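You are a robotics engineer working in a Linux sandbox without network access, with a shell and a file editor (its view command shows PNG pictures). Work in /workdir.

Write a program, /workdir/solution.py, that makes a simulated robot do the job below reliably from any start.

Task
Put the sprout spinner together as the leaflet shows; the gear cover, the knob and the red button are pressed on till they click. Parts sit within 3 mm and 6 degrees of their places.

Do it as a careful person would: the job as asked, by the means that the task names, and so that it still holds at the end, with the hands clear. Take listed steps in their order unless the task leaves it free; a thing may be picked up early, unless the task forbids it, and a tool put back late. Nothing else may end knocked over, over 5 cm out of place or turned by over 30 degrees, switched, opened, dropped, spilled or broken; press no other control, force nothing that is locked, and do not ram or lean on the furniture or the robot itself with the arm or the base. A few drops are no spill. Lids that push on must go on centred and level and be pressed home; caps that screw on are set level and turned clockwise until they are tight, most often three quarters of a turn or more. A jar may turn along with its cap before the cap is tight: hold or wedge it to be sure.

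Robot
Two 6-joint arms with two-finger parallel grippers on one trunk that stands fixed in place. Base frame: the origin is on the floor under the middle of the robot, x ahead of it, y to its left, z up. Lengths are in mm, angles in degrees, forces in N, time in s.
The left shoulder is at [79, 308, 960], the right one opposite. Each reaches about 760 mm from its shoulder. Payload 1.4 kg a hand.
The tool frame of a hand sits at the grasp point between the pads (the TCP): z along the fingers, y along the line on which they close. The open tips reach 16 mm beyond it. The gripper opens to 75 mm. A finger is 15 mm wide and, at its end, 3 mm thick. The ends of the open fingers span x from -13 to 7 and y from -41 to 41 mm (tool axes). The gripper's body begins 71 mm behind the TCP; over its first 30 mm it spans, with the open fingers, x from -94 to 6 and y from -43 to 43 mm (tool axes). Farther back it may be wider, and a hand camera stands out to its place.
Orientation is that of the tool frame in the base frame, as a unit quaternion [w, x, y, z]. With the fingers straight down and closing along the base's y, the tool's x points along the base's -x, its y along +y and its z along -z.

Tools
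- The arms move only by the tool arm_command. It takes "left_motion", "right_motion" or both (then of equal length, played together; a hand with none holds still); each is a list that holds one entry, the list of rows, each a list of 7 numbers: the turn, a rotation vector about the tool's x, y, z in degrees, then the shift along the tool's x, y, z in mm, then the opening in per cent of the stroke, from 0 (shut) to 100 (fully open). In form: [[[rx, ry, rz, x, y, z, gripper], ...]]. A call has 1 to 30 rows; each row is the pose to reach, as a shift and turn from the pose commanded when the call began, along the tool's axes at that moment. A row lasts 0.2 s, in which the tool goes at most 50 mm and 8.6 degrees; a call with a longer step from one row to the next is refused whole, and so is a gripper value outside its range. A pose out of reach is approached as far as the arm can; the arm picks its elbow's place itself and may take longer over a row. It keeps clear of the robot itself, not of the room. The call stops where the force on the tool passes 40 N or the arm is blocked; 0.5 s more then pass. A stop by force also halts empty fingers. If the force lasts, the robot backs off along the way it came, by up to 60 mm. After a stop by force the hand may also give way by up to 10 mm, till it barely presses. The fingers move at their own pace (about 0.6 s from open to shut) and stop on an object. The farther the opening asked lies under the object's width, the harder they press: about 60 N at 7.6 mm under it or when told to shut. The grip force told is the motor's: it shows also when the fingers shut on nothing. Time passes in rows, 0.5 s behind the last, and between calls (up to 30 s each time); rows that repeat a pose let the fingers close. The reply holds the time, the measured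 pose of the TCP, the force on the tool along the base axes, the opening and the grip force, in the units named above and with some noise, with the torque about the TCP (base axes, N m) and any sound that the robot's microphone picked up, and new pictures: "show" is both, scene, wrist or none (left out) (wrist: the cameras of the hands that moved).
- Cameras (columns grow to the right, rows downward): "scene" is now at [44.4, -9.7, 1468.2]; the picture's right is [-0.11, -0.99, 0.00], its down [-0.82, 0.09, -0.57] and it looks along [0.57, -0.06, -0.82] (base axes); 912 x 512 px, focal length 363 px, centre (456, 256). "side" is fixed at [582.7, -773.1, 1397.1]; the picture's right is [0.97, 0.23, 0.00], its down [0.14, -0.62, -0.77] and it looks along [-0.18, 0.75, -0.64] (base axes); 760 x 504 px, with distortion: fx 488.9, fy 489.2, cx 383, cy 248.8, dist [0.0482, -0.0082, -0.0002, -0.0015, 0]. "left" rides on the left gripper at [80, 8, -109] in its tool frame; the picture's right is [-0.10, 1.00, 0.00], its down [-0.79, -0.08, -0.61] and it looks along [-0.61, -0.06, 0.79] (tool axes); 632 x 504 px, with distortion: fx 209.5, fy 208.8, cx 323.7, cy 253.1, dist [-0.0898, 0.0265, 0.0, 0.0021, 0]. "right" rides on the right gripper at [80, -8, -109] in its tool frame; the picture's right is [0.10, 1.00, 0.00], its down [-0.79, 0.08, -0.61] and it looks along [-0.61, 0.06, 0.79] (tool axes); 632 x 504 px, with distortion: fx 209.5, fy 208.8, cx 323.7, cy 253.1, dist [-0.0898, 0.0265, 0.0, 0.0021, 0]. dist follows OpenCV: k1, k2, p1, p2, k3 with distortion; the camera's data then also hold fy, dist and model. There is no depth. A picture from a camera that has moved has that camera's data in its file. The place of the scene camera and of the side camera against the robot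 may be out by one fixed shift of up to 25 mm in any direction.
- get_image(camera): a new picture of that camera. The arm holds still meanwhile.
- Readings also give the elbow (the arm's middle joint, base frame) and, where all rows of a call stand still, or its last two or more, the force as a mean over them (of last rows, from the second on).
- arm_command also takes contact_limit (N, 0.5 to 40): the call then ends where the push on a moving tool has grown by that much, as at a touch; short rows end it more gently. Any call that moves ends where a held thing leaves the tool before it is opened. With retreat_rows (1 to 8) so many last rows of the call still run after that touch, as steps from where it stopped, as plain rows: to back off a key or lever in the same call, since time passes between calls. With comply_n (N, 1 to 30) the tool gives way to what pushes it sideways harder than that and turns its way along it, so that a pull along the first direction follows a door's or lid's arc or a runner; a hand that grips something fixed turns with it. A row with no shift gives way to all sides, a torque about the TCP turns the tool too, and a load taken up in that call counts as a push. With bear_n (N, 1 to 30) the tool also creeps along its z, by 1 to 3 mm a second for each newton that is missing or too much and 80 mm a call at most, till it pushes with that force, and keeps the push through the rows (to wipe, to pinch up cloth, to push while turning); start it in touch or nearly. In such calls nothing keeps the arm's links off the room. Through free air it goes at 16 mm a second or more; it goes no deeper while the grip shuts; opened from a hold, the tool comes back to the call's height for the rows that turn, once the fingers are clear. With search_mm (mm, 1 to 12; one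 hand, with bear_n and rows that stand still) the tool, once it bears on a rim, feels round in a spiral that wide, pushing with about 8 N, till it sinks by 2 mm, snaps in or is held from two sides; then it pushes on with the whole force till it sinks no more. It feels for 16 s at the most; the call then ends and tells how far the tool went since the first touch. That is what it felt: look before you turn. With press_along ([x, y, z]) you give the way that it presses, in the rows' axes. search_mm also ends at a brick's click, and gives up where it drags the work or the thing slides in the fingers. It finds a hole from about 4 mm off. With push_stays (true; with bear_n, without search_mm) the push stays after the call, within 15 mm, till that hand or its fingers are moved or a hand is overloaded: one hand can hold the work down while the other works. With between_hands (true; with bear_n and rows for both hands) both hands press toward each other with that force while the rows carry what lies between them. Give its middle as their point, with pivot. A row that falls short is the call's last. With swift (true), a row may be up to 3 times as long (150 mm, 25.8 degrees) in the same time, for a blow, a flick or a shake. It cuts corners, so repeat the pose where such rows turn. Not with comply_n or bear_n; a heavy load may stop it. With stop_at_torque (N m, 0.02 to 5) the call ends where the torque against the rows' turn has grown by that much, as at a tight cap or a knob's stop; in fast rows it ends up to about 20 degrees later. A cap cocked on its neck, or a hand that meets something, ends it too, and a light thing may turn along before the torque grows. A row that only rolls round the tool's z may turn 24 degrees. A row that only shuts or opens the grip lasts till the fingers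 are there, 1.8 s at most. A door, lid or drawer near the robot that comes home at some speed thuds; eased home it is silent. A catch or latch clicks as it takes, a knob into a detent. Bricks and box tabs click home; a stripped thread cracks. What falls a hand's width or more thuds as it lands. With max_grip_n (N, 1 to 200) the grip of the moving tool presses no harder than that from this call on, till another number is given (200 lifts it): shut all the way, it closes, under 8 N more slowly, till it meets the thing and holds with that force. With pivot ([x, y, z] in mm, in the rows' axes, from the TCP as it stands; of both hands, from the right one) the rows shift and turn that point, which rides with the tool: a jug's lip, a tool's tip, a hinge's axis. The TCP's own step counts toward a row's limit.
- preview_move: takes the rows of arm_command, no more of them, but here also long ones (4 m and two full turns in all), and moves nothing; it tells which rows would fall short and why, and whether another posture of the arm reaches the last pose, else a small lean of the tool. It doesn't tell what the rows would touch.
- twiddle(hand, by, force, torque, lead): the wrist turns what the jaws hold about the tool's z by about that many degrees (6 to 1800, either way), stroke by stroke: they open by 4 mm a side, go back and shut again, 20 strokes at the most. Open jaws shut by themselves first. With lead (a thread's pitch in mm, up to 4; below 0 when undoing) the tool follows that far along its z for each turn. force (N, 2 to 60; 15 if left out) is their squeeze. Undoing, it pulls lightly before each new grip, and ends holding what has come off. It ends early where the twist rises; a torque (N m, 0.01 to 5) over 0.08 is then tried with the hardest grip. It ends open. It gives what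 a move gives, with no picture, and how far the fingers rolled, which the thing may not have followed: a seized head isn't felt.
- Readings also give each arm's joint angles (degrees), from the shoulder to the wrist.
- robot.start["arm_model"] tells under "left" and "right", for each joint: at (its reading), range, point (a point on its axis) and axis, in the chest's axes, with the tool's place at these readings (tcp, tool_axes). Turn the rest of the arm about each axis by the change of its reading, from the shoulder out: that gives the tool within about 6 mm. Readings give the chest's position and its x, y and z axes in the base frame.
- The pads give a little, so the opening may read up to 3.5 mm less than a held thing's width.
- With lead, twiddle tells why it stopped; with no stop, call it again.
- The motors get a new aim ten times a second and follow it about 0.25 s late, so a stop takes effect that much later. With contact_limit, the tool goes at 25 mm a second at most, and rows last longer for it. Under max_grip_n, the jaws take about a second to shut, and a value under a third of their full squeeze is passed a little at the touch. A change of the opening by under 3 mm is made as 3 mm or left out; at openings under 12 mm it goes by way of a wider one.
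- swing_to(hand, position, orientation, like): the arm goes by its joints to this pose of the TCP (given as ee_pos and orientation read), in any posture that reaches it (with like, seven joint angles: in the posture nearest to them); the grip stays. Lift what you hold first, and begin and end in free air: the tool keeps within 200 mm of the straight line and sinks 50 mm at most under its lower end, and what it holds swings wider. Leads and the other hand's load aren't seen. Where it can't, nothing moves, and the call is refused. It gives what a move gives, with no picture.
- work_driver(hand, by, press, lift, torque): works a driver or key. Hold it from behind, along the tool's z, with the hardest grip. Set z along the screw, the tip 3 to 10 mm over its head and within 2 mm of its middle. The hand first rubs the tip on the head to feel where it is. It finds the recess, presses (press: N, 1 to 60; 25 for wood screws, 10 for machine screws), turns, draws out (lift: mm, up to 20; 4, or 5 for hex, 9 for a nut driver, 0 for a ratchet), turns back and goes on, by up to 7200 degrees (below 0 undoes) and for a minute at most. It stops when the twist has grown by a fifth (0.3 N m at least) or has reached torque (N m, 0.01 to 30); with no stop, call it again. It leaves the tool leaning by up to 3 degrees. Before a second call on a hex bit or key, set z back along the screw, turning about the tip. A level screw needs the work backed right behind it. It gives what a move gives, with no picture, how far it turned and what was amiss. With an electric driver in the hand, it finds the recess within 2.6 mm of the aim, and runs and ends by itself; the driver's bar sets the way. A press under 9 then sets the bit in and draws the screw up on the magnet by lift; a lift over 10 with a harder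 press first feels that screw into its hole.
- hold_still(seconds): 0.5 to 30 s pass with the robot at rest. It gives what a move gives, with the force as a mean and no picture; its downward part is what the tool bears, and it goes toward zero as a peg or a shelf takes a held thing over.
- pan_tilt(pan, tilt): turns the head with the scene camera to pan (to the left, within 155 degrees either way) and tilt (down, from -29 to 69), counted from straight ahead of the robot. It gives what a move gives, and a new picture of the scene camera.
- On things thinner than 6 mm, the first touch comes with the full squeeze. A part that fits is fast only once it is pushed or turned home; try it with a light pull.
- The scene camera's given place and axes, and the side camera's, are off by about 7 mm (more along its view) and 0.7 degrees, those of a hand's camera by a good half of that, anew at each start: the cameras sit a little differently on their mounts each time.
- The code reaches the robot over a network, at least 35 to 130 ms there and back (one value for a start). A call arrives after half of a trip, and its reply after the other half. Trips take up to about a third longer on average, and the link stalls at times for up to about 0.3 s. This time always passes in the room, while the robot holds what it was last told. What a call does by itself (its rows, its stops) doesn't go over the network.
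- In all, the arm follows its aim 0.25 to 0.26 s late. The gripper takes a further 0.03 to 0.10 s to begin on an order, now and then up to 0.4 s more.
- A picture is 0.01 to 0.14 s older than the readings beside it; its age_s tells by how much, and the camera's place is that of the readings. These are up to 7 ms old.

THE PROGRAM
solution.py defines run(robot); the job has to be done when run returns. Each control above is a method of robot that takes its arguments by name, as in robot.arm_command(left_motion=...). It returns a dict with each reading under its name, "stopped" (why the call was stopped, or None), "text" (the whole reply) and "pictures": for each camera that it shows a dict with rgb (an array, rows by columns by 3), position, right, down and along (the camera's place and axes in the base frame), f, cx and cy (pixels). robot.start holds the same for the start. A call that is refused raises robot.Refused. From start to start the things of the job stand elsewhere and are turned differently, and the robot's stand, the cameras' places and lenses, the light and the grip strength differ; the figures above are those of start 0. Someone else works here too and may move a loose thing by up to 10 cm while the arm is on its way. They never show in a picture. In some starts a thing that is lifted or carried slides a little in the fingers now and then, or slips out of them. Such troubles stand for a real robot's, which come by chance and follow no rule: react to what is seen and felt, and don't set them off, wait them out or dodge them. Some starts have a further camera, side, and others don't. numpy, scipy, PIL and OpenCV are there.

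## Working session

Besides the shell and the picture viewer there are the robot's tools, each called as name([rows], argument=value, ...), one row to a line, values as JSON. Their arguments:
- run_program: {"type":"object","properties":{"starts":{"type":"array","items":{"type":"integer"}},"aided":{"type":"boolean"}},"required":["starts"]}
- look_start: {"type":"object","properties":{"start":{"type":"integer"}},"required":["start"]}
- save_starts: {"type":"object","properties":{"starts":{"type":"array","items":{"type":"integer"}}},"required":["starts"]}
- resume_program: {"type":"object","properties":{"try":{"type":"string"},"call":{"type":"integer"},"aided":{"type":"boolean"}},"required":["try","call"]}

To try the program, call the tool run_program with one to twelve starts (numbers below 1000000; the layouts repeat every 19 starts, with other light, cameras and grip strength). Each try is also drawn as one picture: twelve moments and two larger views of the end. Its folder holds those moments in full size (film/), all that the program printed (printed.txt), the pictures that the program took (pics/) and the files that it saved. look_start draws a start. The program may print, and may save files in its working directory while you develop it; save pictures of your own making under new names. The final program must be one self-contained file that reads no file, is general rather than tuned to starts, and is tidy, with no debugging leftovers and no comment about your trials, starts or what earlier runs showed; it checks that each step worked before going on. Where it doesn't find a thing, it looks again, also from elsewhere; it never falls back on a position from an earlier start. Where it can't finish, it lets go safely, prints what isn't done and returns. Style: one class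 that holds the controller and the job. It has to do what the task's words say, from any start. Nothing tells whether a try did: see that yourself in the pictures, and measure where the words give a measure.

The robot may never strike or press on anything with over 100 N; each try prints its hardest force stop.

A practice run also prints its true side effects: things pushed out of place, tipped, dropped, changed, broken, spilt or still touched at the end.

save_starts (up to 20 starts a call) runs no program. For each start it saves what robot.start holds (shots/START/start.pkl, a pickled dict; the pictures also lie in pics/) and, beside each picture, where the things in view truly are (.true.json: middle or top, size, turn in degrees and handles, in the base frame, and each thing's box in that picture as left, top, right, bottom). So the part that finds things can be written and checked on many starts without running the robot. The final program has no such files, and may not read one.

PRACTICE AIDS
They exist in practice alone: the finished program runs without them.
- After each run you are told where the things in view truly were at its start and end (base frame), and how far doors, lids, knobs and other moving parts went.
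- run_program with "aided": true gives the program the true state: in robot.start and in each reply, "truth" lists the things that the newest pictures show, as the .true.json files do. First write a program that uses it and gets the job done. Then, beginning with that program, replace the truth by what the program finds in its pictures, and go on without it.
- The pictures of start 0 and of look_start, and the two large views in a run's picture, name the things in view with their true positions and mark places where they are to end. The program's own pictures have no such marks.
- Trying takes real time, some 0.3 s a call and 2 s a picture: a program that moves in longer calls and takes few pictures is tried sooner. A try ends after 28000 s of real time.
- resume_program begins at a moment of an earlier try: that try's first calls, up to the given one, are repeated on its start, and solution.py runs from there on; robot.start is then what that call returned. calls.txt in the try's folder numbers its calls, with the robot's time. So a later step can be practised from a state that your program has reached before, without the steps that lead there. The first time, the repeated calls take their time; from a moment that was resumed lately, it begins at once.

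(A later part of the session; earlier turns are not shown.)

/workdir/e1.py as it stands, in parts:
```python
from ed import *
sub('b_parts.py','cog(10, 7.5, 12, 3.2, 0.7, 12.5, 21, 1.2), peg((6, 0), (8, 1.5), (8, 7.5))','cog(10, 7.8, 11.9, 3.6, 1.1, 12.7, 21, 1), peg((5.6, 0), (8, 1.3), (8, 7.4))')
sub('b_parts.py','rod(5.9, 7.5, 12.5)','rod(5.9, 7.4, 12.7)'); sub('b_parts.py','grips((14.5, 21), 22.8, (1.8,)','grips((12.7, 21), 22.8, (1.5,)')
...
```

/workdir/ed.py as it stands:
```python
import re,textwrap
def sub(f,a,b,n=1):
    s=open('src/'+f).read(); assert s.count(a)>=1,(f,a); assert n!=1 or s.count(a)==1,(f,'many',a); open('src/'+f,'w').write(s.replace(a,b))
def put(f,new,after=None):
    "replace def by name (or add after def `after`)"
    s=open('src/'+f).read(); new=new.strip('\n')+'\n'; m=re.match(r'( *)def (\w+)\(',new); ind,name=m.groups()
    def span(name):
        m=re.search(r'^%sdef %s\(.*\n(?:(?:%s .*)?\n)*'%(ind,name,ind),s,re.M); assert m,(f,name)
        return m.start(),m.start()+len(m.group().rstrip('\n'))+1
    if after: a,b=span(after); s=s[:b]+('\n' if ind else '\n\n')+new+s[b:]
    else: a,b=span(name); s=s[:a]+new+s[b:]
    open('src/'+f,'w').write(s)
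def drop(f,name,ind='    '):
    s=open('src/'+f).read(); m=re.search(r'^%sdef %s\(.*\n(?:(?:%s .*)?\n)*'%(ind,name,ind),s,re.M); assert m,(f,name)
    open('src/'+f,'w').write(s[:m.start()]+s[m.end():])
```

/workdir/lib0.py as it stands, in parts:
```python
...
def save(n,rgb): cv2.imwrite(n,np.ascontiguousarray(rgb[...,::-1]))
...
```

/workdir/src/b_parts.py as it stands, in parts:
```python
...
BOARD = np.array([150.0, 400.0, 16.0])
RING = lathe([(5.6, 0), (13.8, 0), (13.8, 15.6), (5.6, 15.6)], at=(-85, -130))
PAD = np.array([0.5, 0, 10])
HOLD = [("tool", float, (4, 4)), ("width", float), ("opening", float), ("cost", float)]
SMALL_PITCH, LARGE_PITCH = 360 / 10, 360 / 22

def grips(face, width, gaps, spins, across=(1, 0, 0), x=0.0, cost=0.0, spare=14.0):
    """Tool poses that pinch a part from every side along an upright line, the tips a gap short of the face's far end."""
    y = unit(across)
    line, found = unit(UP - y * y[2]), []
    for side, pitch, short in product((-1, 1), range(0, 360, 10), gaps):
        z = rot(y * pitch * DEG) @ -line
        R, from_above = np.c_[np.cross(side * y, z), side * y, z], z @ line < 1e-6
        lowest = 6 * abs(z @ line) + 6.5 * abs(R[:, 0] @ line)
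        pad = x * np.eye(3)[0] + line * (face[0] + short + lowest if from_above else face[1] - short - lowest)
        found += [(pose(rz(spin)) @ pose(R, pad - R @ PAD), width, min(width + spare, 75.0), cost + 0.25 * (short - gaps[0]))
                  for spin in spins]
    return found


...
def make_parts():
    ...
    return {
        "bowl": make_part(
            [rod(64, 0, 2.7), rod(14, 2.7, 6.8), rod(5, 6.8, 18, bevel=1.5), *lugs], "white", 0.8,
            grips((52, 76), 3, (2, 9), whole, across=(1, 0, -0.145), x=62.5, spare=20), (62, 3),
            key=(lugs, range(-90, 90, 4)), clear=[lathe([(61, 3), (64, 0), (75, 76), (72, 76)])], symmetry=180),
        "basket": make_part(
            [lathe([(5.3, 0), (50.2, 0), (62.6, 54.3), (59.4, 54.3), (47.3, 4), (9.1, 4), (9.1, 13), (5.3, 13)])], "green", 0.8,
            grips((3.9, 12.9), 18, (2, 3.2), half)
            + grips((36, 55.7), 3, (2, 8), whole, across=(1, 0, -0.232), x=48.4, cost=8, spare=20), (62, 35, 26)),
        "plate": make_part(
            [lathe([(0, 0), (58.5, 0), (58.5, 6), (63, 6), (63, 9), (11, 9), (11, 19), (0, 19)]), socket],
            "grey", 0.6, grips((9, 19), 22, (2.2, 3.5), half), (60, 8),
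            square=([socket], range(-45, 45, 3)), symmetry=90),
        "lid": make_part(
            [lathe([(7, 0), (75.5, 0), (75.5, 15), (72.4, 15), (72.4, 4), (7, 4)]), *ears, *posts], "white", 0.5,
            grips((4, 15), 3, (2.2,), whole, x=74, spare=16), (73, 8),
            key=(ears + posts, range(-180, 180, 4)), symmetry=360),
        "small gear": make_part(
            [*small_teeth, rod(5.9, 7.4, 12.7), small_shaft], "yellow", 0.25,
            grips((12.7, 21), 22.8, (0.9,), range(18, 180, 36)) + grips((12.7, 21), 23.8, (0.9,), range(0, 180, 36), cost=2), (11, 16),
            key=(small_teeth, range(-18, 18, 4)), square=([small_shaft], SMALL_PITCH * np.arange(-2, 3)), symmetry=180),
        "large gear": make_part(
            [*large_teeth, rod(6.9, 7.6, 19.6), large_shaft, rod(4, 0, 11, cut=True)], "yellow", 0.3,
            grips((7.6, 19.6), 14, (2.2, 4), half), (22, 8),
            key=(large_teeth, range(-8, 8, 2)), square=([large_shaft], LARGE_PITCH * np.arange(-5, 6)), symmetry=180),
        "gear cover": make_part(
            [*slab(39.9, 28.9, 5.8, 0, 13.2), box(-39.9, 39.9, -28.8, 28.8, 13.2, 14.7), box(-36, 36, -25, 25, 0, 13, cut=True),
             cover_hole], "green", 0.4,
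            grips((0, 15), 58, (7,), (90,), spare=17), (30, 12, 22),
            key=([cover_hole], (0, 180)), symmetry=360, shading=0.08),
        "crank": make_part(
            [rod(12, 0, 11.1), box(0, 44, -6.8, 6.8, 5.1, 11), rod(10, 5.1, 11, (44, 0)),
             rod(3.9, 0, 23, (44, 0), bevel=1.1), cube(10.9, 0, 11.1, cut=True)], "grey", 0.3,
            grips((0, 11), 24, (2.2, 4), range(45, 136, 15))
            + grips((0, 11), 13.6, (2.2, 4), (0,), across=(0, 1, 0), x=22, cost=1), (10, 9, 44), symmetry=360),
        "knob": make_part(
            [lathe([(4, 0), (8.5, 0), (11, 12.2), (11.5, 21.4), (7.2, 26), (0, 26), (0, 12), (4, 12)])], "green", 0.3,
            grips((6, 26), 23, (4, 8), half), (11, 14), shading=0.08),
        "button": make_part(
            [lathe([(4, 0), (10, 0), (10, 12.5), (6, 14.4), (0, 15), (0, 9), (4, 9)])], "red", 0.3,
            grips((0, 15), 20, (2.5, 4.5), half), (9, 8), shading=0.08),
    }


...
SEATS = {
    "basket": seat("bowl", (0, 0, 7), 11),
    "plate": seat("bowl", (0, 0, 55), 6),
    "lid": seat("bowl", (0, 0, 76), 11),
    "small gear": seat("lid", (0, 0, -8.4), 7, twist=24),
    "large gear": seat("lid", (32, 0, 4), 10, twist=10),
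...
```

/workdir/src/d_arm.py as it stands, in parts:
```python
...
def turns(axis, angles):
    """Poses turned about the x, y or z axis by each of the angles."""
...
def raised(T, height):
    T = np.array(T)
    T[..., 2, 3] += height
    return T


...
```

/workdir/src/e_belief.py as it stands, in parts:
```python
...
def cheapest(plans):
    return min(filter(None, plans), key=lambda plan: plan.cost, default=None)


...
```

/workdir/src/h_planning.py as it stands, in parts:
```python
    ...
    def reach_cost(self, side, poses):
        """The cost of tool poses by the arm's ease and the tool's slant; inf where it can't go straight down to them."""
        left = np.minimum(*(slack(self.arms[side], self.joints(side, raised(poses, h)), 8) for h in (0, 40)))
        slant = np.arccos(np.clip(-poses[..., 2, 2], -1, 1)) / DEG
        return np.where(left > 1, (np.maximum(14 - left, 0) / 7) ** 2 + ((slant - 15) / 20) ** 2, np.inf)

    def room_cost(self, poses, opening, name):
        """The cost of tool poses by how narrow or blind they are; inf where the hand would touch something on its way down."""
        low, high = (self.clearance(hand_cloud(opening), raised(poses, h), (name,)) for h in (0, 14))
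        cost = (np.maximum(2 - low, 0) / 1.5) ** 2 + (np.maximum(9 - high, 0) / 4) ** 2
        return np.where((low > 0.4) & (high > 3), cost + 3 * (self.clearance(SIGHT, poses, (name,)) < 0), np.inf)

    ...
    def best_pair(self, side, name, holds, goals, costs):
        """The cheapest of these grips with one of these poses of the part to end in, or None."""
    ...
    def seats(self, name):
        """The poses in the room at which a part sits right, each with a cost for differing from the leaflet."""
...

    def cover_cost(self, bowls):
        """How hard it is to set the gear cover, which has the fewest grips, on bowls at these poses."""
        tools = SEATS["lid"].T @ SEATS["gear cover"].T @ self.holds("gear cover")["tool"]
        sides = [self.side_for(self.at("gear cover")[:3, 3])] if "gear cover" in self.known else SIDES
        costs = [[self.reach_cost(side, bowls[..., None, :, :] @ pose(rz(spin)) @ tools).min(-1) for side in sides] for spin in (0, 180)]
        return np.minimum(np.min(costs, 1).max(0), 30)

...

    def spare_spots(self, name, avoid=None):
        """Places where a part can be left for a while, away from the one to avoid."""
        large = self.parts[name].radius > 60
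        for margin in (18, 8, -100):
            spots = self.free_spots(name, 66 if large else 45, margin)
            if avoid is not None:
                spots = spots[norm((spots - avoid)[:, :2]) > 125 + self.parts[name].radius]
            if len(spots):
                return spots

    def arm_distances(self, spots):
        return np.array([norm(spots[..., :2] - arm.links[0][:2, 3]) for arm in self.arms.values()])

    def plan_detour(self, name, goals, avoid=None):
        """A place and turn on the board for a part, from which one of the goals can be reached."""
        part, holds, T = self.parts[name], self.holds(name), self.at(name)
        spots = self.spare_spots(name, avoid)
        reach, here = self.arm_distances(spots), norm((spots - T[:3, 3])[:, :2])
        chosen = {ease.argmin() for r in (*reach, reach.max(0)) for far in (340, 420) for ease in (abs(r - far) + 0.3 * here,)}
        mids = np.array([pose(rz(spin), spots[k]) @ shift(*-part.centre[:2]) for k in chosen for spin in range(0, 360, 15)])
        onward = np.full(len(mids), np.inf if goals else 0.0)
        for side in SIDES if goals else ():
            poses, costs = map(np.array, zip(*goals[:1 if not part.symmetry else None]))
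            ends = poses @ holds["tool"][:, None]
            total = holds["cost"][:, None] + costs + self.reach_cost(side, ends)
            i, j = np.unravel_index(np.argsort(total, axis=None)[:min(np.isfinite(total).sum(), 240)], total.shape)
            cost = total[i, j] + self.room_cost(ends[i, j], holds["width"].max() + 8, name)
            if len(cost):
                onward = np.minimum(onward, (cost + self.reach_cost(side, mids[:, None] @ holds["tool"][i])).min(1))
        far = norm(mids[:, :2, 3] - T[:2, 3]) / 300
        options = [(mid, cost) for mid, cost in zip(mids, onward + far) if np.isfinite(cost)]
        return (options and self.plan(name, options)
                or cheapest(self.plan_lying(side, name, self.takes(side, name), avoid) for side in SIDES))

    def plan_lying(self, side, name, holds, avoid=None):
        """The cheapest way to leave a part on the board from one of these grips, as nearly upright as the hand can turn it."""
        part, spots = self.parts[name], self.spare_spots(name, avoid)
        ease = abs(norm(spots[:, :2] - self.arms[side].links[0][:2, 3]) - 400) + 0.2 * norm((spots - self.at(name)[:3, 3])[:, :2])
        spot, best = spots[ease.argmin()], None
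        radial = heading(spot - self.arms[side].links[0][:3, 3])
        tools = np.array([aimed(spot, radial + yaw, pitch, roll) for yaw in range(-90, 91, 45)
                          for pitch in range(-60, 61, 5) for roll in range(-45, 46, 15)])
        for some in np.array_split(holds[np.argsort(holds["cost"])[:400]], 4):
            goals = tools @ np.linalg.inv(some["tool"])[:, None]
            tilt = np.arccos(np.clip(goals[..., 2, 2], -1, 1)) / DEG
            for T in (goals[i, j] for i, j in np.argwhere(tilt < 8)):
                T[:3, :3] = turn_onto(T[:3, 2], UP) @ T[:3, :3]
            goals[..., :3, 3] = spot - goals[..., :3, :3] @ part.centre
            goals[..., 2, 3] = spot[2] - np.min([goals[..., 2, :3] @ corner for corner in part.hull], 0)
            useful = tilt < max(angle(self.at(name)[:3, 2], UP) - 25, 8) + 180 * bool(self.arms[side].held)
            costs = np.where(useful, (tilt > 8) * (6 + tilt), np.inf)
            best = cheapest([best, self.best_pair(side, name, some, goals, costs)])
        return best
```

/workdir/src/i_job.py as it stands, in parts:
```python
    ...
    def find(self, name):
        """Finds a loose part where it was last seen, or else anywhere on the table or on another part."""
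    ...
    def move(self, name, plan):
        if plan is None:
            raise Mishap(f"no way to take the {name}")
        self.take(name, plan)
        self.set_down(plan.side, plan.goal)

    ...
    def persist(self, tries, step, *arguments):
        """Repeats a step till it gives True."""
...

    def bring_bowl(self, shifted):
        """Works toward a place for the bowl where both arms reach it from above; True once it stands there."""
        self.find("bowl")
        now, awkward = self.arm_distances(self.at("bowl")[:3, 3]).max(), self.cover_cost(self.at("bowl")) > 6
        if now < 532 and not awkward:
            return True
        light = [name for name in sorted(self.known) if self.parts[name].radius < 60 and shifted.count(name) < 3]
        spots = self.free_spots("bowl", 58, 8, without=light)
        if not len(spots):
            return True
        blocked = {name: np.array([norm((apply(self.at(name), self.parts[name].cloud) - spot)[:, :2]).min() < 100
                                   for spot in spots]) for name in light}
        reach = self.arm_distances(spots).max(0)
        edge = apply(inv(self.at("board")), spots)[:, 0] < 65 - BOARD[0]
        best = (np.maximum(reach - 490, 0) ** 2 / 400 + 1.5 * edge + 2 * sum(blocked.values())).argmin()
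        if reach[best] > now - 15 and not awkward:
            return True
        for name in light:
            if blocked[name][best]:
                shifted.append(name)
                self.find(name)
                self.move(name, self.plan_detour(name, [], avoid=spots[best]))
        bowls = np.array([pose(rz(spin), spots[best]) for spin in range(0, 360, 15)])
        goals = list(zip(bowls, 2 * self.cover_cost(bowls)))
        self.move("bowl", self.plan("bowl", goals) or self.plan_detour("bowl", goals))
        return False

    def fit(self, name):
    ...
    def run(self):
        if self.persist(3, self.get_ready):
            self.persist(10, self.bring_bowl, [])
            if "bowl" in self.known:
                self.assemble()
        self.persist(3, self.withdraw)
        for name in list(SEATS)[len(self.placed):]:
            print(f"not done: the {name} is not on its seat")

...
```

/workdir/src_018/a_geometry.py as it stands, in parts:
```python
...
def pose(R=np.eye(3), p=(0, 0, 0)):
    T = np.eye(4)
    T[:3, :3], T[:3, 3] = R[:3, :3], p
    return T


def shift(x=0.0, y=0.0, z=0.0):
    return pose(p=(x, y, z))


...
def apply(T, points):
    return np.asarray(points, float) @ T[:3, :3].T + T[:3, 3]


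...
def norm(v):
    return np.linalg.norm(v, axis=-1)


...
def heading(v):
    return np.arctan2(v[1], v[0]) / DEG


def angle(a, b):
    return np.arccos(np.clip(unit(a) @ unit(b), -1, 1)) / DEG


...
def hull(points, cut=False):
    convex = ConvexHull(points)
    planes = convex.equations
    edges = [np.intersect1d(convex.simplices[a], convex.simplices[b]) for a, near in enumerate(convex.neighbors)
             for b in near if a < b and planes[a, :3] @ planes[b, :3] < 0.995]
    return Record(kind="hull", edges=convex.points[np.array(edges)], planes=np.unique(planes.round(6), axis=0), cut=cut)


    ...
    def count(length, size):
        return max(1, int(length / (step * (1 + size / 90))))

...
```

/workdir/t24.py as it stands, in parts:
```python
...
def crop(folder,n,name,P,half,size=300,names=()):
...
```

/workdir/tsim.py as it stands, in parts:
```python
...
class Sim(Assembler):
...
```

```bash
cd /workdir && python - <<'E'
from ed import *
sub('b_parts.py','("opening", float), ("cost", float)]','("opening", float), ("cost", float), ("firm", bool)]')
sub('b_parts.py','x=0.0, cost=0.0, spare=14.0):','x=0.0, cost=0.0, spare=14.0, firm=True):')
sub('b_parts.py','''        found += [(pose(rz(spin)) @ pose(R, pad - R @ PAD), width, min(width + spare, 75.0), cost + 0.25 * (short - gaps[0]))
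                  for spin in spins]''','''        found += [(pose(rz(spin)) @ pose(R, pad - R @ PAD), width, min(width + spare, 75.0), cost + (short - gaps[0]) / 4, firm)
                  for spin in spins]''')
sub('b_parts.py','x=48.4, cost=8, spare=20)','x=48.4, cost=4, spare=20, firm=False)')
sub('b_parts.py','''            grips((0, 15), 58, (7,), (90,), spare=17), (30, 12, 22),''','''            grips((0, 15), 58, (7,), (90,), spare=17)
            + [hold for x in (-24, 24) for hold in grips((0, 15), 58, (4,), (0,), (0, 1, 0), x, 5, 17, firm=False)], (30, 12, 22),''')
put('h_planning.py','''
    def plan(self, name, goals, firm=True):
        """The cheapest way to take a part as it lies and set it at one of the goals, (pose in the room, cost)."""
        poses, costs = map(np.array, zip(*goals))
        takes = {side: self.takes(side, name) for side in SIDES}
        return cheapest(self.best_pair(side, name, holds[holds["firm"] >= firm], poses, costs) for side, holds in takes.items())
''')
put('h_planning.py','''
    def free_spots(self, name, border, without=()):
        """Places on the board, in the room's frame, and the margin that a part has at each however it is turned."""
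        x, y = np.meshgrid(np.arange(border - BOARD[0], BOARD[0] - border, 12), np.arange(border - BOARD[1], BOARD[1] - border, 12))
        spots, part = apply(self.at("board"), np.c_[x.ravel(), y.ravel(), 0 * x.ravel()]), self.parts[name]
        radius = 68 if name == "bowl" else norm(part.cloud[:, :2] - part.centre[:2]).max()
        room = norm(spots - apply(self.at("board"), RING.at)) - 14
        for other in self.known - {name, *without}:
            cloud = apply(self.at(other), self.parts[other].cloud[::3])
            room = np.minimum(room, norm(spots[:, None, :2] - cloud[:, :2]).min(1))
        return spots, room - radius
''')
put('h_planning.py','''
    def spare_spots(self, name, avoid=None):
        """Places where a part can be left for a while, with costs for being far, narrow or near the place to avoid."""
        part = self.parts[name]
        spots, margin = self.free_spots(name, 66 if part.radius > 60 else 45)
        cost = 0.3 * norm((spots - self.at(name)[:3, 3])[:, :2]) + np.interp(margin, (-100, 8, 18, 60), (9000, 400, 80, 0))
        for place in [self.at("bowl")[:3, 3]] * ("bowl" in self.known - {name}) + [avoid] * (avoid is not None):
            cost += np.interp(norm((spots - place)[:, :2]) - part.radius, (60, 110, 160), (1500, 200, 0))
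        return spots, cost
''')
put('h_planning.py','''
    def onward_costs(self, side, name, starts, goals):
        """The cost of a hand taking a part from each of these poses to one of the goals."""
        holds, least = self.holds(name)[self.holds(name)["firm"]], np.full(len(starts), np.inf)
        poses, costs = map(np.array, zip(*goals[:None if self.parts[name].symmetry else 1]))
        ends = poses @ holds["tool"][:, None]
        total = holds["cost"][:, None] + costs + self.reach_cost(side, ends)
        i, j = np.unravel_index(np.argsort(total, axis=None)[:min(np.isfinite(total).sum(), 400)], total.shape)
        total = total[i, j] + self.room_cost(ends[i, j], holds["width"].max() + 8, name)
        tools = starts[:, None] @ holds["tool"][i]
        total = total + self.reach_cost(side, tools)
        for k in np.argsort(total, 1)[:, :6].T:
            some = np.nonzero(total[np.arange(len(k)), k] < least)[0]
            cost = total[some, k[some]] + self.room_cost(tools[some, k[some]], holds["opening"].max(), name)
            least[some] = np.minimum(least[some], cost)
        return least
''',after='arm_distances')
put('h_planning.py','''
    def plan_detour(self, name, goals, avoid=None):
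        """A place and turn on the board for a part, from which one of the goals can be reached."""
        spots, cost = self.spare_spots(name, avoid)
        reach = self.arm_distances(spots)
        chosen = {(abs(r - far) + cost).argmin() for r in (*reach, reach.max(0)) for far in (340, 420, 480)}
        mids = np.array([pose(rz(spin), spots[k]) @ shift(*-self.parts[name].centre[:2])
                         for k in chosen for spin in range(0, 360, 15)])
        costs = np.repeat(cost[list(chosen)], 24) / 90
        if goals:
            costs += np.minimum(*(self.onward_costs(side, name, mids, goals) for side in SIDES))
        return (self.plan(name, list(zip(mids, costs)), firm=False)
                or cheapest(self.plan_lying(side, name, self.takes(side, name), avoid) for side in SIDES))
''')
sub('h_planning.py','''        part, spots = self.parts[name], self.spare_spots(name, avoid)
        ease = abs(norm(spots[:, :2] - self.arms[side].links[0][:2, 3]) - 400) + 0.2 * norm((spots - self.at(name)[:3, 3])[:, :2])
        spot, best = spots[ease.argmin()], None
''','''        part, (spots, cost) = self.parts[name], self.spare_spots(name, avoid)
        spot, best = spots[(abs(norm(spots[:, :2] - self.arms[side].links[0][:2, 3]) - 400) + cost).argmin()], None
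''')
put('h_planning.py','''
    def boxed_in(self, name, bowl):
        """Whether a part would be hard to take once the spinner stands at this pose of its bowl."""
        node = self.nodes["bowl"]
        was, node.value = node.value, inv(self.at("board")) @ raised(bowl, 25)
        easiest = min(self.takes(side, name)["cost"].min(initial=np.inf) for side in SIDES)
        node.value = was
        return easiest > 4
''',after='cover_cost')
put('i_job.py','''
    def bring_bowl(self, shifted):
        """Works toward a place for the bowl where both arms reach it from above; True once it stands there."""
        self.find("bowl")
        now, awkward = self.arm_distances(self.at("bowl")[:3, 3]).max(), self.cover_cost(self.at("bowl")) > 6
        light = [name for name in sorted(self.known) if self.parts[name].radius < 60 and shifted.count(name) < 2]
        spots, margin = self.free_spots("bowl", 58, without=light)
        apart = {name: norm(apply(self.at(name), self.parts[name].hull)[:, :2] - spots[:, None, :2]).min(1) for name in light}
        reach, edge = self.arm_distances(spots).max(0), apply(inv(self.at("board")), spots)[:, 0] < 65 - BOARD[0]
        best = (np.maximum(reach - 490, 0) ** 2 / 400 + 1.5 * edge + 1e3 * (margin < 8)
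                + sum(2 * (distance < 100) for distance in apart.values())).argmin()
        if now < max(532, reach[best] + 15) and not awkward or margin[best] < 8:
            return True
        bowls = np.array([pose(rz(spin), spots[best]) for spin in range(0, 360, 15)])
        goals = list(zip(bowls, 2 * self.cover_cost(bowls)))
        in_the_way = [name for name in light if apart[name][best] < 100]
        plan = None if in_the_way else self.plan("bowl", goals)
        if plan:
            in_the_way = [name for name in light if apart[name][best] < 150 and self.boxed_in(name, plan.goal)]
        for name in in_the_way:
            shifted.append(name)
            self.find(name)
            self.move(name, self.plan_detour(name, [], avoid=spots[best]))
        if not in_the_way:
            self.move("bowl", plan or self.plan_detour("bowl", goals))
        return False
''')
sub('i_job.py','self.persist(10, self.bring_bowl, [])','self.persist(12, self.bring_bowl, [])')
E
(python tsim.py 0 1 2 3 4 5 6 7 8 9 > a.out 2>&1 &  python tsim.py 10 11 12 13 14 15 16 17 18 > b.out 2>&1; wait); cat a.out b.out
```

```text
0 bowl:r1>t0 @518 y-30 basket:l4>t0 basket:l4>t0 basket:l4>t0 basket:l4>t0 basket:l4>t0 basket:l4>t0 basket:l4>t0 basket:l4>t0 basket:l4>t0 basket:l4>t0 basket:l4>t0 basket:l4>t0 12s
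1 small g:r1>t0 bowl:r0>t0 @510 y-30 basket:l3 plate:l0 lid:r0 small g:r0 large g:r0 gear co:r4 crank:r1 knob:r0 button:l0 9s
2 gear co:l1>t0 bowl:l0>t0 @482 y-75 basket:l1 plate:l0 lid:r1 small g:l0 large g:r0 gear co:l0 crank:r0 knob:r0 button:l0 9s
3 gear co:l1>t0 small g:l1>t0 bowl:l0>t0 @489 y-165 basket:l3 plate:l0 lid:r1 small g:l0 large g:r1 gear co:l0 crank:r1 knob:r0 button:l0 9s
4 small g:l1>t0 gear co:l4>t0 bowl:r0>t0 @518 y-30 basket:l7 plate:l0 lid:r0 small g:l0 large g:r1 gear co:l0>t0 gear co:l1>t0 gear co:l1>t0 gear co:l1>t0 gear co:l1>t0 gear co:l1>t0 gear co:l1>t0 gear co:l1>t0 gear co:l1>t0 gear co:l1>t0 gear co:l1>t0 gear co:l1>t0 15s
5 gear co:l2>t0 bowl:r0>t0 @487 y-75 basket:l4 plate:l0 lid:r5 small g:r0 large g:r0 gear co:l1>t0 gear co:l1 crank:r0 knob:r0 button:l6 9s
6 gear co:l2>t0 bowl:r0>t0 @495 y-75 basket:l4 plate:l0 lid:r1 small g:l2 large g:r0 gear co:l1 crank:r0 knob:r0 button:l3 7s
7 gear co:l1>t0 bowl:l0>t0 @489 y-165 basket:l3 plate:l0 lid:r1 small g:r0 large g:r1 gear co:l0 crank:r1 knob:r0 button:l1 7s
8 gear co:l0>t0 small g:r1>t0 bowl:l2>t0 @519 y-45 basket:l5 plate:l0 lid:r2 small g:r0 large g:r1 gear co:l2>t0 gear co:l1 crank:r1>t0 crank:r1 knob:r1 button:l3 8s
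9 gear co:l2>t0 bowl:r0>t0 @489 y-75 basket:l4 plate:l0 lid:r1 small g:r0 large g:r0 gear co:l0 crank:r0 knob:r0 button:l1 7s
10 bowl:l1>t0 @529 y-75 basket:l5 plate:l0 lid:r1 small g:r1 large g:r1 gear co:l2>t0 gear co:l1 crank:r1 knob:r1 button:l3 7s
11 gear co:l1>t0 small g:r1>t0 bowl:l2>t0 @519 y-45 basket:l4 plate:l0 lid:r0 small g:r0 large g:r1 gear co:l1 crank:r4 knob:r1 button:l3 7s
12 gear co:l1>t0 bowl:r0>t0 @489 y15 basket:l4 plate:l0 lid:r1 small g:r0 large g:r0 gear co:l1 crank:r1 knob:r0 button:l1 8s
13 gear co:l1>t0 bowl:l2>t0 @519 y-45 basket:l5 plate:l0 lid:r0 small g:r0 large g:r1 gear co:l1 crank:r4 knob:r1 button:l4 7s
14 bowl:l0>t0 @490 y-90 basket:l0 plate:l0 lid:r2 small g:r0 large g:r0 gear co:l0 crank:r1 knob:r1 button:l0 7s
15 gear co:l1>t0 bowl:l0>t0 @481 y-90 basket:l0 plate:l0 lid:r3 small g:r0 large g:r0 gear co:l0 crank:r0 knob:r0 button:l0 9s
16 gear co:l0>t0 bowl:l0>t0 @482 y-150 basket:l1 plate:l0 lid:r1 small g:r0 large g:r0 gear co:l0 crank:r0 knob:r0 button:l0 9s
17 gear co:l0>t0 small g:r1>t0 bowl:l2>t0 @519 y-45 basket:l5 plate:l0 lid:r0 small g:r0 large g:r1 gear co:l2>t0 gear co:l1 !! no way to take the crank 8s
18 bowl:l0>t0 @473 y-165 basket:l0 plate:l0 lid:r1 small g:l0 large g:r0 gear co:l0 crank:r0 knob:r6 button:l0 7s
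```

```bash
cd /workdir && cat > t33.py <<'E'
from tsim import *
for n,name in ((0,'basket'),(4,'gear cover')):
    A=Sim(n); A.persist(10,A.bring_bowl,[])
    for k in list(SEATS)[:list(SEATS).index(name)]: A.persist(5,A.fit,k); A.placed.append(k)
    print(n,'bowl',ps(A.at('bowl')),ps(A.at(name)))
    for _ in range(3):
        g=A.seats(name); print(' plan',A.plan(name,g) and 1,[A.onward_costs(s,name,A.at(name)[None],g) for s in SIDES]); p=A.plan_detour(name,g); print('  detour',p.cost,ps(p.goal)); A.move(name,p)
    H=A.holds(name); H=H[H['firm']]; E=g[0][0]@H['tool']
    for s in SIDES:
        c=A.reach_cost(s,E)+A.room_cost(E,H['width'].max()+8,name); print(s,np.isfinite(c).sum(),c.min(),np.isfinite(A.reach_cost(s,E)).sum(),len(A.takes(s,name)))
E
python t33.py
```

```text
0 bowl (482.0 0.0 755.7 y-30.0 t0.0) (643.8 160.2 755.7 y-90.0 t0.0)
 plan None [array([inf]), array([inf])]
  detour 4.009758335844885 (645.8 164.2 755.7 y-85.5 t0.0)
 plan None [array([inf]), array([inf])]
  detour 4.009758335295398 (645.8 164.2 755.7 y-85.5 t0.0)
 plan None [array([inf]), array([inf])]
  detour 4.009758335295398 (645.8 164.2 755.7 y-85.5 t0.0)
left 43 3.0625000000124367 43 135
right 43 3.062500000003436 44 0
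4 bowl (482.0 0.0 755.7 y-30.0 t0.0) (529.1 154.9 755.7 y105.0 t0.0)
 plan None [array([inf]), array([inf])]
  detour 0.4243338248880524 (589.1 179.1 755.7 y167.1 t0.0)
 plan None [array([inf]), array([inf])]
  detour 0.7236676497692318 (589.1 179.1 755.7 y167.1 t0.0)
 plan None [array([inf]), array([inf])]
  detour 0.7236676497692318 (589.1 179.1 755.7 y167.1 t0.0)
left 6 0.5625000000321966 6 11
right 7 1.6379955703234617 10 0
```

```bash
cd /workdir && python - <<'E'
from ed import *
put('h_planning.py','''
    def spare_spots(self, name, avoid=None):
        """Some places where a part can be left for a while, with costs for being far, narrow or close to the bowl's place."""
        part, chosen = self.parts[name], []
        spots, margin = self.free_spots(name, 60 if part.radius > 60 else 40)
        cost = norm((spots - self.at(name)[:3, 3])[:, :2]) / 250 + np.interp(margin, (-100, 4, 8, 18, 50), (900, 30, 3, 1, 0))
        cost += np.maximum(self.arm_distances(spots).min(0) - 440, 0) / 60
        for place in [self.at("bowl")[:3, 3]] * ("bowl" in self.known - {name}) + [avoid] * (avoid is not None):
            cost += np.interp(norm((spots - place)[:, :2]) - part.radius, (0, 85, 110, 160), (900, 30, 1.5, 0))
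        for k in np.argsort(cost):
            if not chosen or cost[k] < 25 and norm(spots[chosen] - spots[k]).min() > 40 + 4 * cost[k]:
                chosen.append(k)
        return spots[chosen[:30]], cost[chosen[:30]]
''')
put('h_planning.py','''
    def plan_detour(self, name, goals, avoid=None):
        """A place and turn on the board for a part, from which one of the goals can be reached."""
        part, (spots, costs) = self.parts[name], self.spare_spots(name, avoid)
        spins = range(0, 360 if part.symmetry else 15, 15)
        mids = np.array([pose(rz(spin), spot) @ shift(*-part.centre[:2]) for spot in spots for spin in spins])
        costs = np.repeat(costs, len(spins))
        if goals:
            costs += np.minimum(*(self.onward_costs(side, name, mids, goals) for side in SIDES))
        if not part.symmetry:
            mids, costs = (mids[:, None] @ turns(2, np.arange(0, 360, 30) * DEG)).reshape(-1, 4, 4), np.repeat(costs, 12)
        good = np.argsort(costs)[:300]
        return (self.plan(name, list(zip(mids[good], costs[good])), firm=False)
                or cheapest(self.plan_lying(side, name, self.takes(side, name), avoid) for side in SIDES))
''')
sub('h_planning.py','''+ cost).argmin()], None''','''/ 90 + cost).argmin()], None''')
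E
(python tsim.py 0 1 2 3 4 5 6 7 8 9 > a.out 2>&1 &  python tsim.py 10 11 12 13 14 15 16 17 18 > b.out 2>&1; wait); cat a.out b.out
```

```text
0 bowl:r1>t0 @518 y-30 basket:l12>t0 basket:l4 plate:l0 lid:r6 small g:r0 large g:r0 gear co:l1 crank:r1 knob:r1 button:l6 8s
1 small g:r1>t0 bowl:r0>t0 @510 y-30 basket:l3 plate:l0 lid:r0 small g:r0 large g:r0 gear co:r4 crank:r1 knob:r0 button:l0 9s
2 gear co:l2>t0 bowl:l0>t0 @482 y-75 basket:l1 plate:l0 lid:r1 small g:l0 large g:r0 gear co:l0 crank:r0 knob:r0 button:l0 9s
3 gear co:l1>t0 small g:l1>t0 bowl:l0>t0 @489 y-165 basket:l3 plate:l0 lid:r1 small g:l0 large g:r1 gear co:l1 crank:r1 knob:r0 button:l0 9s
4 small g:l1>t0 gear co:l4>t0 bowl:r0>t0 @518 y-30 basket:l7 plate:l0 lid:r0 small g:l0 large g:r1 gear co:l3>t0 gear co:l1 crank:r1 knob:r0 button:l0 10s
5 gear co:l2>t0 bowl:r0>t0 @487 y-75 basket:l4 plate:l0 lid:r5 small g:r0 large g:r0 gear co:l3 crank:r0 knob:r0 button:l6 8s
6 gear co:l2>t0 bowl:r0>t0 @495 y-75 basket:l4 plate:l0 lid:r1 small g:l2 large g:r0 gear co:l1 crank:r0 knob:r0 button:l3 7s
7 gear co:l1>t0 bowl:l0>t0 @489 y-165 basket:l3 plate:l0 lid:r1 small g:r0 large g:r1 gear co:l0 crank:r1 knob:r0 button:l1 7s
8 gear co:l0>t0 small g:r1>t0 bowl:l2>t0 @519 y-45 basket:l5 plate:l0 lid:r2 small g:r0 large g:r1 gear co:l1>t0 gear co:l1 crank:r1>t0 crank:r1 knob:r1 button:l3 11s
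9 gear co:l2>t0 bowl:r0>t0 @489 y-75 basket:l4 plate:l0 lid:r1 small g:r0 large g:r0 gear co:l0 crank:r0 knob:r0 button:l1 7s
10 bowl:l1>t0 @529 y-75 basket:l5 plate:l0 lid:r1 small g:r1 large g:r1 gear co:l2>t0 gear co:l1 crank:r1 knob:r1 button:l3 8s
11 gear co:l1>t0 small g:r1>t0 bowl:l2>t0 @519 y-45 basket:l4 plate:l0 lid:r0 small g:r0 large g:r1 gear co:l1 crank:r4 knob:r1 button:l3 8s
12 gear co:l1>t0 bowl:r0>t0 @489 y15 basket:l4 plate:l0 lid:r1 small g:r0 large g:r0 gear co:l1 crank:r1 knob:r0 button:l1 8s
13 gear co:l1>t0 bowl:l2>t0 @519 y-45 basket:l5 plate:l0 lid:r0 small g:r0 large g:r1 gear co:l1 crank:r4 knob:r1 button:l4 7s
14 bowl:l0>t0 @490 y-90 basket:l0 plate:l0 lid:r2 small g:r0 large g:r0 gear co:l0 crank:r1 knob:r1 button:l0 7s
15 gear co:l1>t0 bowl:l0>t0 @481 y-90 basket:l0 plate:l0 lid:r3 small g:r0 large g:r0 gear co:l0 crank:r0 knob:r0 button:l0 8s
16 gear co:l1>t0 bowl:l0>t0 @482 y-150 basket:l1 plate:l0 lid:r1 small g:r0 large g:r0 gear co:l0 crank:r0 knob:r0 button:l0 9s
17 gear co:l0>t0 small g:r1>t0 bowl:l2>t0 @519 y-45 basket:l5 plate:l0 lid:r0 small g:r0 large g:r1 gear co:l1>t0 gear co:l1 !! no way to take the crank 10s
18 bowl:l0>t0 @473 y-165 basket:l0 plate:l0 lid:r1 small g:l0 large g:r0 gear co:l0 crank:r0 knob:r6 button:l0 7s
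```

```bash
cd /workdir && grep -n -i crank runs/009_start17/log.txt | cut -c1-160; ls runs/009_start17/pics | grep png | tr '\n' ' '; cat pv.py | head -40
```

```text
16:  5 spot crank [ 491. -394.  763.]
35: 12 IDENT crank False  trials ['0.00/0.00 t0'] 0.1s
121: 38 IDENT crank True (490.8 -402.3 757.4 y-12.2 t147.0) trials ['0.00/0.00 t0', '0.10/0.12 t67', '0.09/0.11 t12', '0.14/0.15 t146', '0.10/0.10 t148', '0.10/
122: 38 END {'small gear': '(589.8 -92.0 755.0 y-71.8 t50.5)', 'gear cover': '(473.8 124.3 754.4 y-145.4 t0.2)', 'large gear': '(478.6 -234.6 753.9 y-56.7 t0.1)
000_left.png 000_right.png 000_scene.png 000_side.png 001_left.png 003_left.png 004_right.png 006_right.png 007_scene.png 008_left.png 010_left.png 011_left.png 015_right.png 016_right.png 018_right.png 021_left.png 022_left.png 024_left.png 025_left.png 027_left.png 029_left.png 030_left.png 032_left.png 033_left.png 035_left.png 038_right.png 039_right.png 042_scene.png 043_right.png 044_right.png 046_right.png 047_right.png 049_right.png 050_right.png 052_right.png 053_right.png 055_right.png 056_right.png "pv.py RUN START name n1 n2 ... : views with overlay around a part (belief just after the call)"
from viz import *
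def after(r,n):
    c=[x for x in r.S if x['n']>n]; return c[0] if c else r.S[-1]
def pics(folder,name,ns,size=320,m=1.6,raw=False,names=None):
    r=Run(folder); ims=[]
    for n in ns:
        for sn in [x for x in r.S if x['tag']=='view' and x['n']==n]:
            v=r.view(n,sn['camera']); A=r.A
            for k in ['board']+([name] if name in A.known else []): A.track(v,k)
            T=A.at(name,v.frame); p=A.parts[name]; c=apply(T,p.centre); u=project(v,c); R=int(np.clip(m*p.radius*v.focal[0]/c[2],14,250))
            items=[] if raw else [(edges_of(A,v,k),(255,0,255) if k==name else (0,255,255)) for k in [name]+[k for k in (names or []) if k in A.known]]
            im=cv2.resize(overlay(v,items,size/(2*R),(int(u[0])-R,int(u[1])-R,int(u[0])+R,int(u[1])+R)),(size,size))
            ims.append(text(im[::-1,::-1] if v.hand else im,'%d %s'%(n,v.side)))
    return ims
if __name__=='__main__':
    a=sys.argv; o=dict(x.split('=') for x in a[4:] if '=' in x)
    ims=pics(f'runs/{a[1]}_start{a[2]}',a[3].replace('_',' '),[int(x) for x in a[4:] if '=' not in x],int(o.get('size',320)),float(o.get('m',1.6)),'raw' in o,o.get('with','').replace('_',' ').split(','))
    save('v/a.png',grid(ims,min(len(ims),int(o.get('c',4)))))
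```

```bash
cd /workdir && python - <<'E'
from PIL import Image, ImageOps
im=Image.new('RGB',(1264,1008))
for k,f in enumerate(['038_right','039_right','043_right','044_right']):
    im.paste(ImageOps.autocontrast(Image.open(f'runs/009_start17/pics/{f}.png').convert('RGB').rotate(180)),(k%2*632,k//2*504))
im.save('v/a.png')
E
```

```text
(no output)
```

View /workdir/v/a.png

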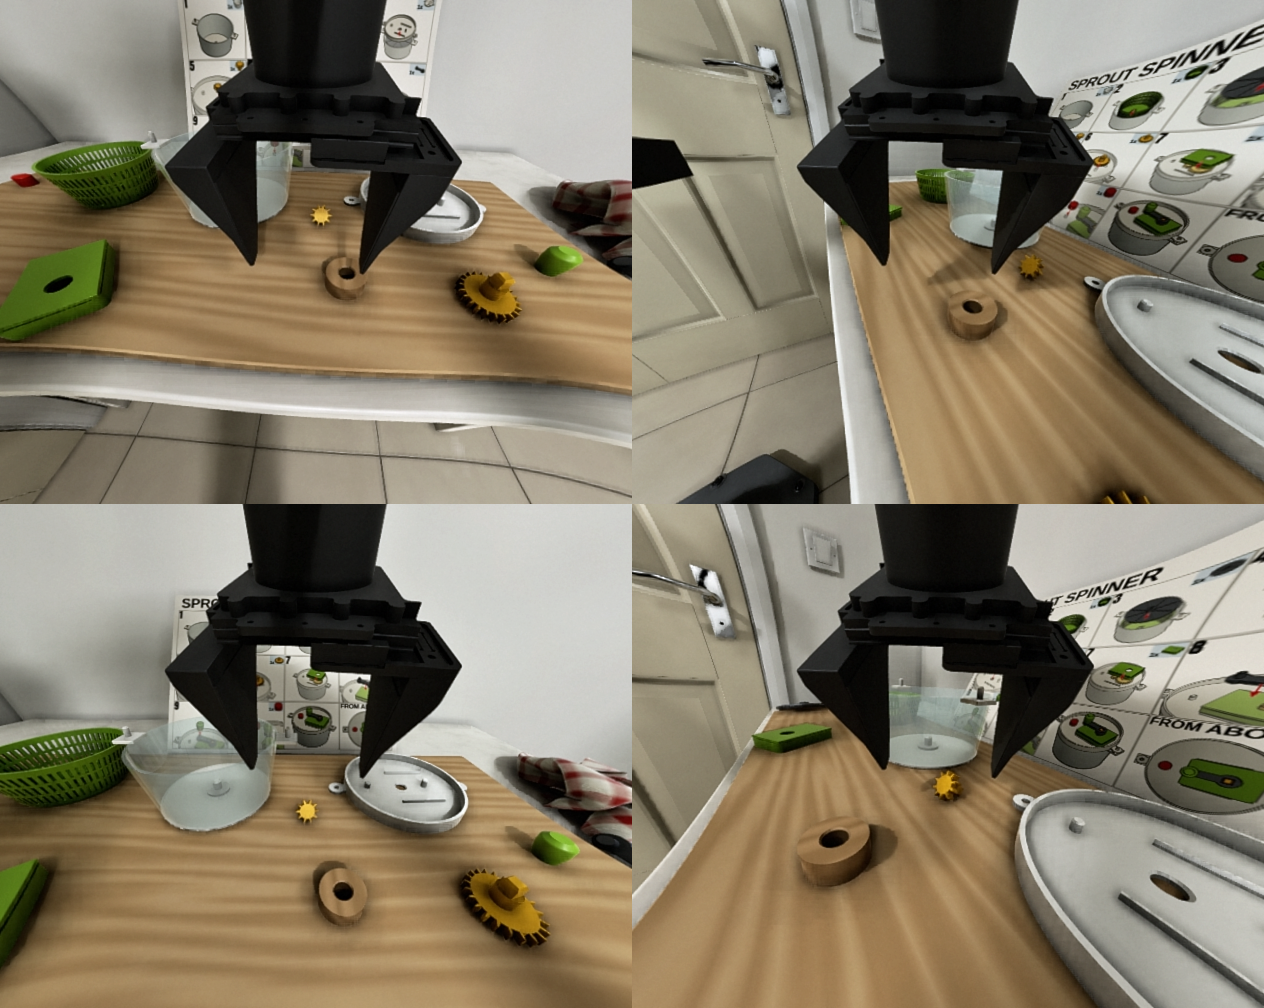

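```bash
cd /workdir && python - <<'E'
from PIL import Image, ImageOps
import numpy as np
im=Image.new('RGB',(1500,900))
for k,f in enumerate(['015_right','016_right','049_right','050_right','052_right','053_right']):
    a=np.array(Image.open(f'runs/009_start17/pics/{f}.png').convert('RGB').rotate(180)); a=(255*(a/255.)**.65).astype('uint8')
    im.paste(Image.fromarray(a).crop((132,54,632,504)),(k%3*500,k//3*450))
im.save('v/a.png')
E
```

```text
(no output)
```

View /workdir/v/a.png

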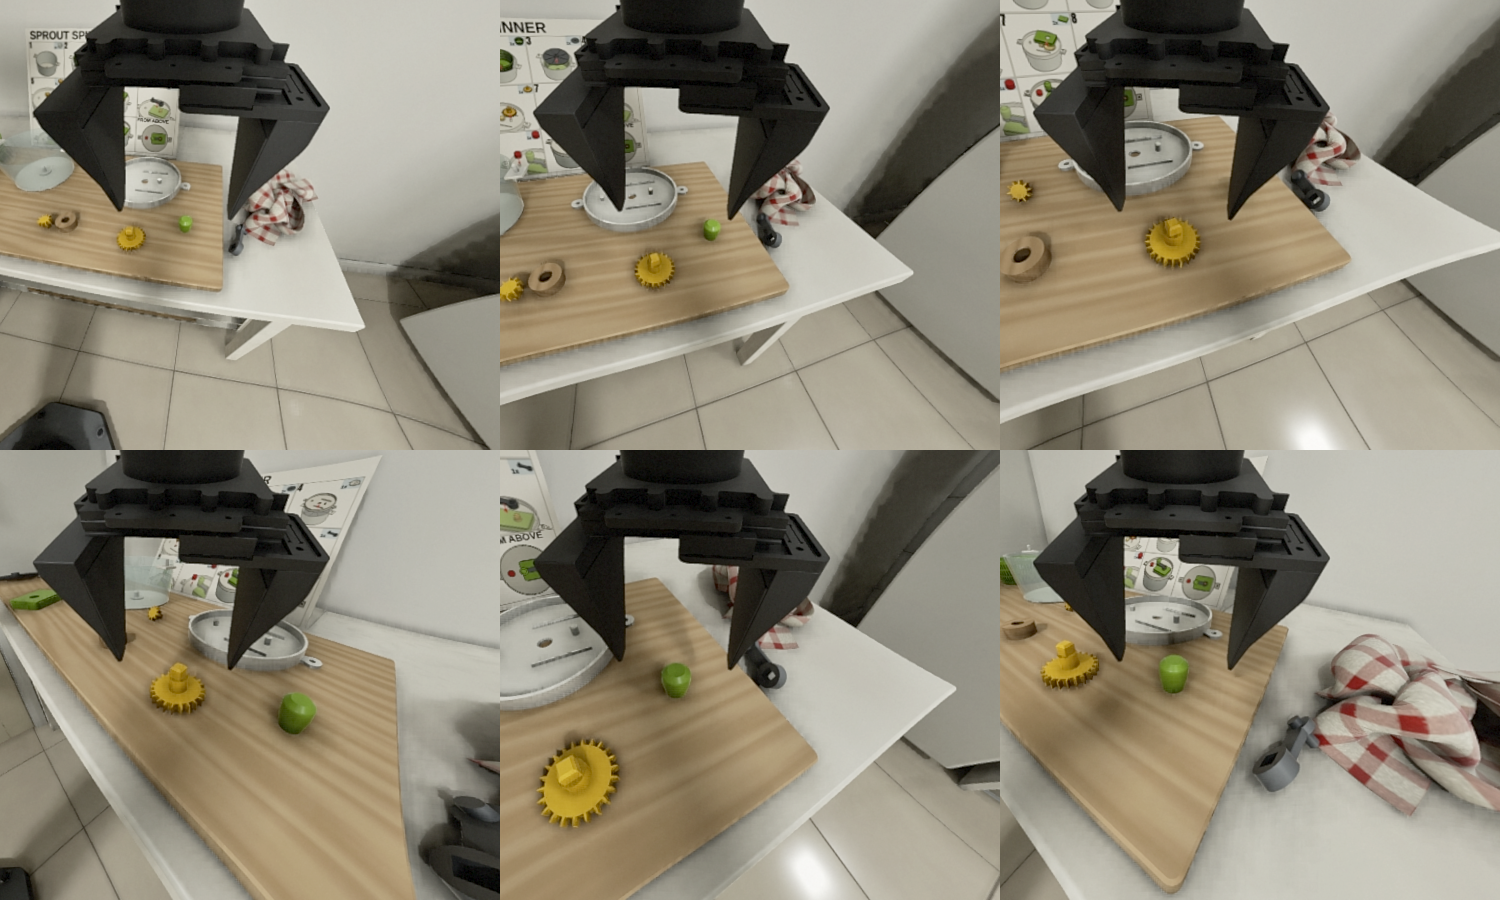

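```bash
cd /workdir && python - <<'E'
from ed import *
sub('b_parts.py','''            + grips((0, 11), 13.6, (2.2, 4), (0,), across=(0, 1, 0), x=22, cost=1), (10, 9, 44), symmetry=360),''',
'''            + grips((0, 11), 13.6, (2.2, 4), (0,), across=(0, 1, 0), x=22, cost=1)
            + grips((0, 14), 66, (1,), (0,), x=21, cost=4, firm=False), (10, 9, 44), symmetry=360),''')
sub('b_parts.py','''            grips((7.6, 19.6), 14, (2.2, 4), half), (22, 8),''','''            grips((7.6, 19.6), 14, (2.2, 4), half) + grips((-3, 11), 47.5, (1,), half, cost=4, firm=False), (22, 8),''')
E
cat > ttumble.py <<'E'
"planner on parts lying in their stable poses"
from tsim import *
COM={'small gear':(0,0,14),'large gear':(0,0,7),'gear cover':(0,0,10),'crank':(20,0,7.5),'knob':(0,0,15),'button':(0,0,8)}
def drop(p,com,R):
    "roll the hull down to a stable face"
    H=p.hull-com
    for it in range(400):
        tries=Rotation.from_rotvec(np.r_[[[0,0,0]],[(np.cos(t),np.sin(t),0) for t in np.arange(24)*np.pi/12]]*(1.5 if it<300 else .3)*DEG).as_matrix()@R
        R=tries[(-(tries[:,2]@H.T).min(1)).argmin()]
    return R
def lay(A,name,R,xy):
    p=A.parts[name]; R=drop(p,np.array(COM[name]),R); T=pose(R,(*xy,0)); T[:2,3]-=(R@p.centre)[:2]; T[2,3]=-(p.hull@R[2]).min(); A.add(name,'board',T,0)
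class Fall(Sim):
    def set_down(s,side,goal):
        super().set_down(side,goal); T=s.at(s.cur,'board')
        if s.cur in COM and goal[2,2]<.99: lay(s,s.cur,T[:3,:3],apply(T,s.parts[s.cur].centre)[:2]); s.out[-1]+='/%.0f'%angle(s.at(s.cur)[:3,2],UP)
n=int(sys.argv[1]); dice=np.random.RandomState(n)
A=Fall(n); A.persist(10,A.bring_bowl,[])
for name in SEATS:
    if name in COM:
        keep=copy.deepcopy((A.nodes,A.P)); xy=A.at(name,'board')[:2,3].clip(-BOARD[:2]+30,BOARD[:2]-30); seen=[]
        for k in range(30):
            A.nodes,A.P=copy.deepcopy(keep); lay(A,name,Rotation.random(random_state=dice).as_matrix(),xy); t=round(angle(A.at(name)[:3,2],UP)/10)
            if t==0 or seen.count(t)>=2 or len(seen)>=6: continue
            seen.append(t); A.out=['%s t%.0f y%.0f'%(name,angle(A.at(name)[:3,2],UP),heading(A.at(name)[:3,2] if t<15 else A.at(name)[:3,0]))]; ok=A.persist(7,A.fit,name); print(n,'OK ' if ok else 'BAD',A.out[0],' '.join(o.split(':')[-1] for o in A.out[1:]),flush=True)
        A.nodes,A.P=keep
    A.persist(7,A.fit,name); A.placed.append(name)
E
python tsim.py 17; (python ttumble.py 7 > a.out 2>&1 &  python ttumble.py 13 > b.out 2>&1; wait); cat a.out b.out
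```

```text
17 gear co:l0>t0 small g:r1>t0 bowl:l2>t0 @519 y-45 basket:l5 plate:l0 lid:r0 small g:r0 large g:r1 gear co:l1>t0 gear co:l1 crank:r59>t45 crank:r5>t0 crank:r1 knob:r1 button:l3 16s
7 OK  small gear t180 y-31 r97>t85/90 r9
7 OK  small gear t58 y-90 r2
7 OK  small gear t180 y65 r97>t85/90 r9
7 OK  small gear t62 y73 r3
7 OK  small gear t88 y140 r8
7 OK  small gear t88 y146 r7>t0 r0
7 OK  large gear t132 y-133 r59>t45/0 r1
7 OK  large gear t129 y59 r78>t60/0 r1
7 OK  gear cover t180 y174 l87>t67/0 l0>t0 l0
7 BAD gear cover t90 y-33 !! no way to take the gear cover
7 OK  gear cover t180 y171 l87>t67/0 l0>t0 l0
7 OK  gear cover t90 y-139 l6
7 BAD gear cover t105 y66 !! no way to take the gear cover
7 OK  crank t119 y-135 r88>t75/90 r29>t15/0 r1
7 OK  crank t166 y93 r83>t69/0 r1
7 OK  crank t119 y-74 r42>t25/0 r1
7 OK  crank t167 y171 r79>t64/0 r1
7 OK  crank t90 y106 r24>t10/0 r6
7 OK  crank t36 y-68 r5>t0 r1
7 OK  knob t87 y-63 r8
7 OK  knob t86 y42 r8
7 OK  knob t180 y-102 r89>t75/86 r13
7 OK  knob t133 y-98 r48>t35/86 r13
7 OK  knob t180 y-21 r89>t75/86 r13
7 OK  knob t134 y125 r51>t40/86 r6
7 OK  button t90 y-120 l33>t20/0 l0
7 OK  button t90 y21 l66>t55/90 l35>t25/0 l0
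7 OK  button t180 y-95 l96>t85/90 l36>t25/0 l0
7 OK  button t180 y-102 l96>t85/90 l36>t25/0 l0
13 OK  small gear t180 y-92 r97>t85/90 r9
13 OK  small gear t62 y-11 r5
13 OK  small gear t88 y87 r11
13 OK  small gear t60 y-50 r2
13 OK  small gear t180 y174 r97>t85/90 r9
13 OK  small gear t88 y178 r7>t0 r0
13 OK  large gear t132 y154 l46>t30/0 l1
13 OK  large gear t129 y-89 r50>t35/0 r1
13 OK  gear cover t180 y178 l87>t67/0 l1>t0 l1
13 OK  gear cover t180 y-179 l87>t67/0 l1>t0 l1
13 OK  gear cover t90 y174 l6>t0 l1
13 BAD gear cover t90 y-148 !! no way to take the gear cover
13 BAD gear cover t98 y-133 !! no way to take the gear cover
13 OK  crank t90 y148 r32>t17/0 r4
13 OK  crank t113 y-127 r54>t40/0 r4
13 OK  crank t165 y180 r74>t55/0 r1>t0 r1
13 OK  crank t119 y-122 r55>t40/0 r4
13 OK  crank t90 y-153 r36>t22/0 r4
13 OK  crank t167 y-96 r74>t59/0 r1
13 OK  knob t86 y-8 r17
13 OK  knob t86 y-170 r4
13 OK  knob t133 y-9 r89>t75/87 r9
13 OK  knob t132 y67 r58>t45/86 r9
13 OK  knob t180 y84 r90>t75/87 r9
13 OK  knob t180 y82 r89>t75/87 r9
13 BAD button t90 y35 !! no way to take the button
13 OK  button t180 y-35 l96>t85/90 l9
13 OK  button t180 y-76 l96>t85/90 l9
13 BAD button t90 y-51 !! no way to take the button
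```

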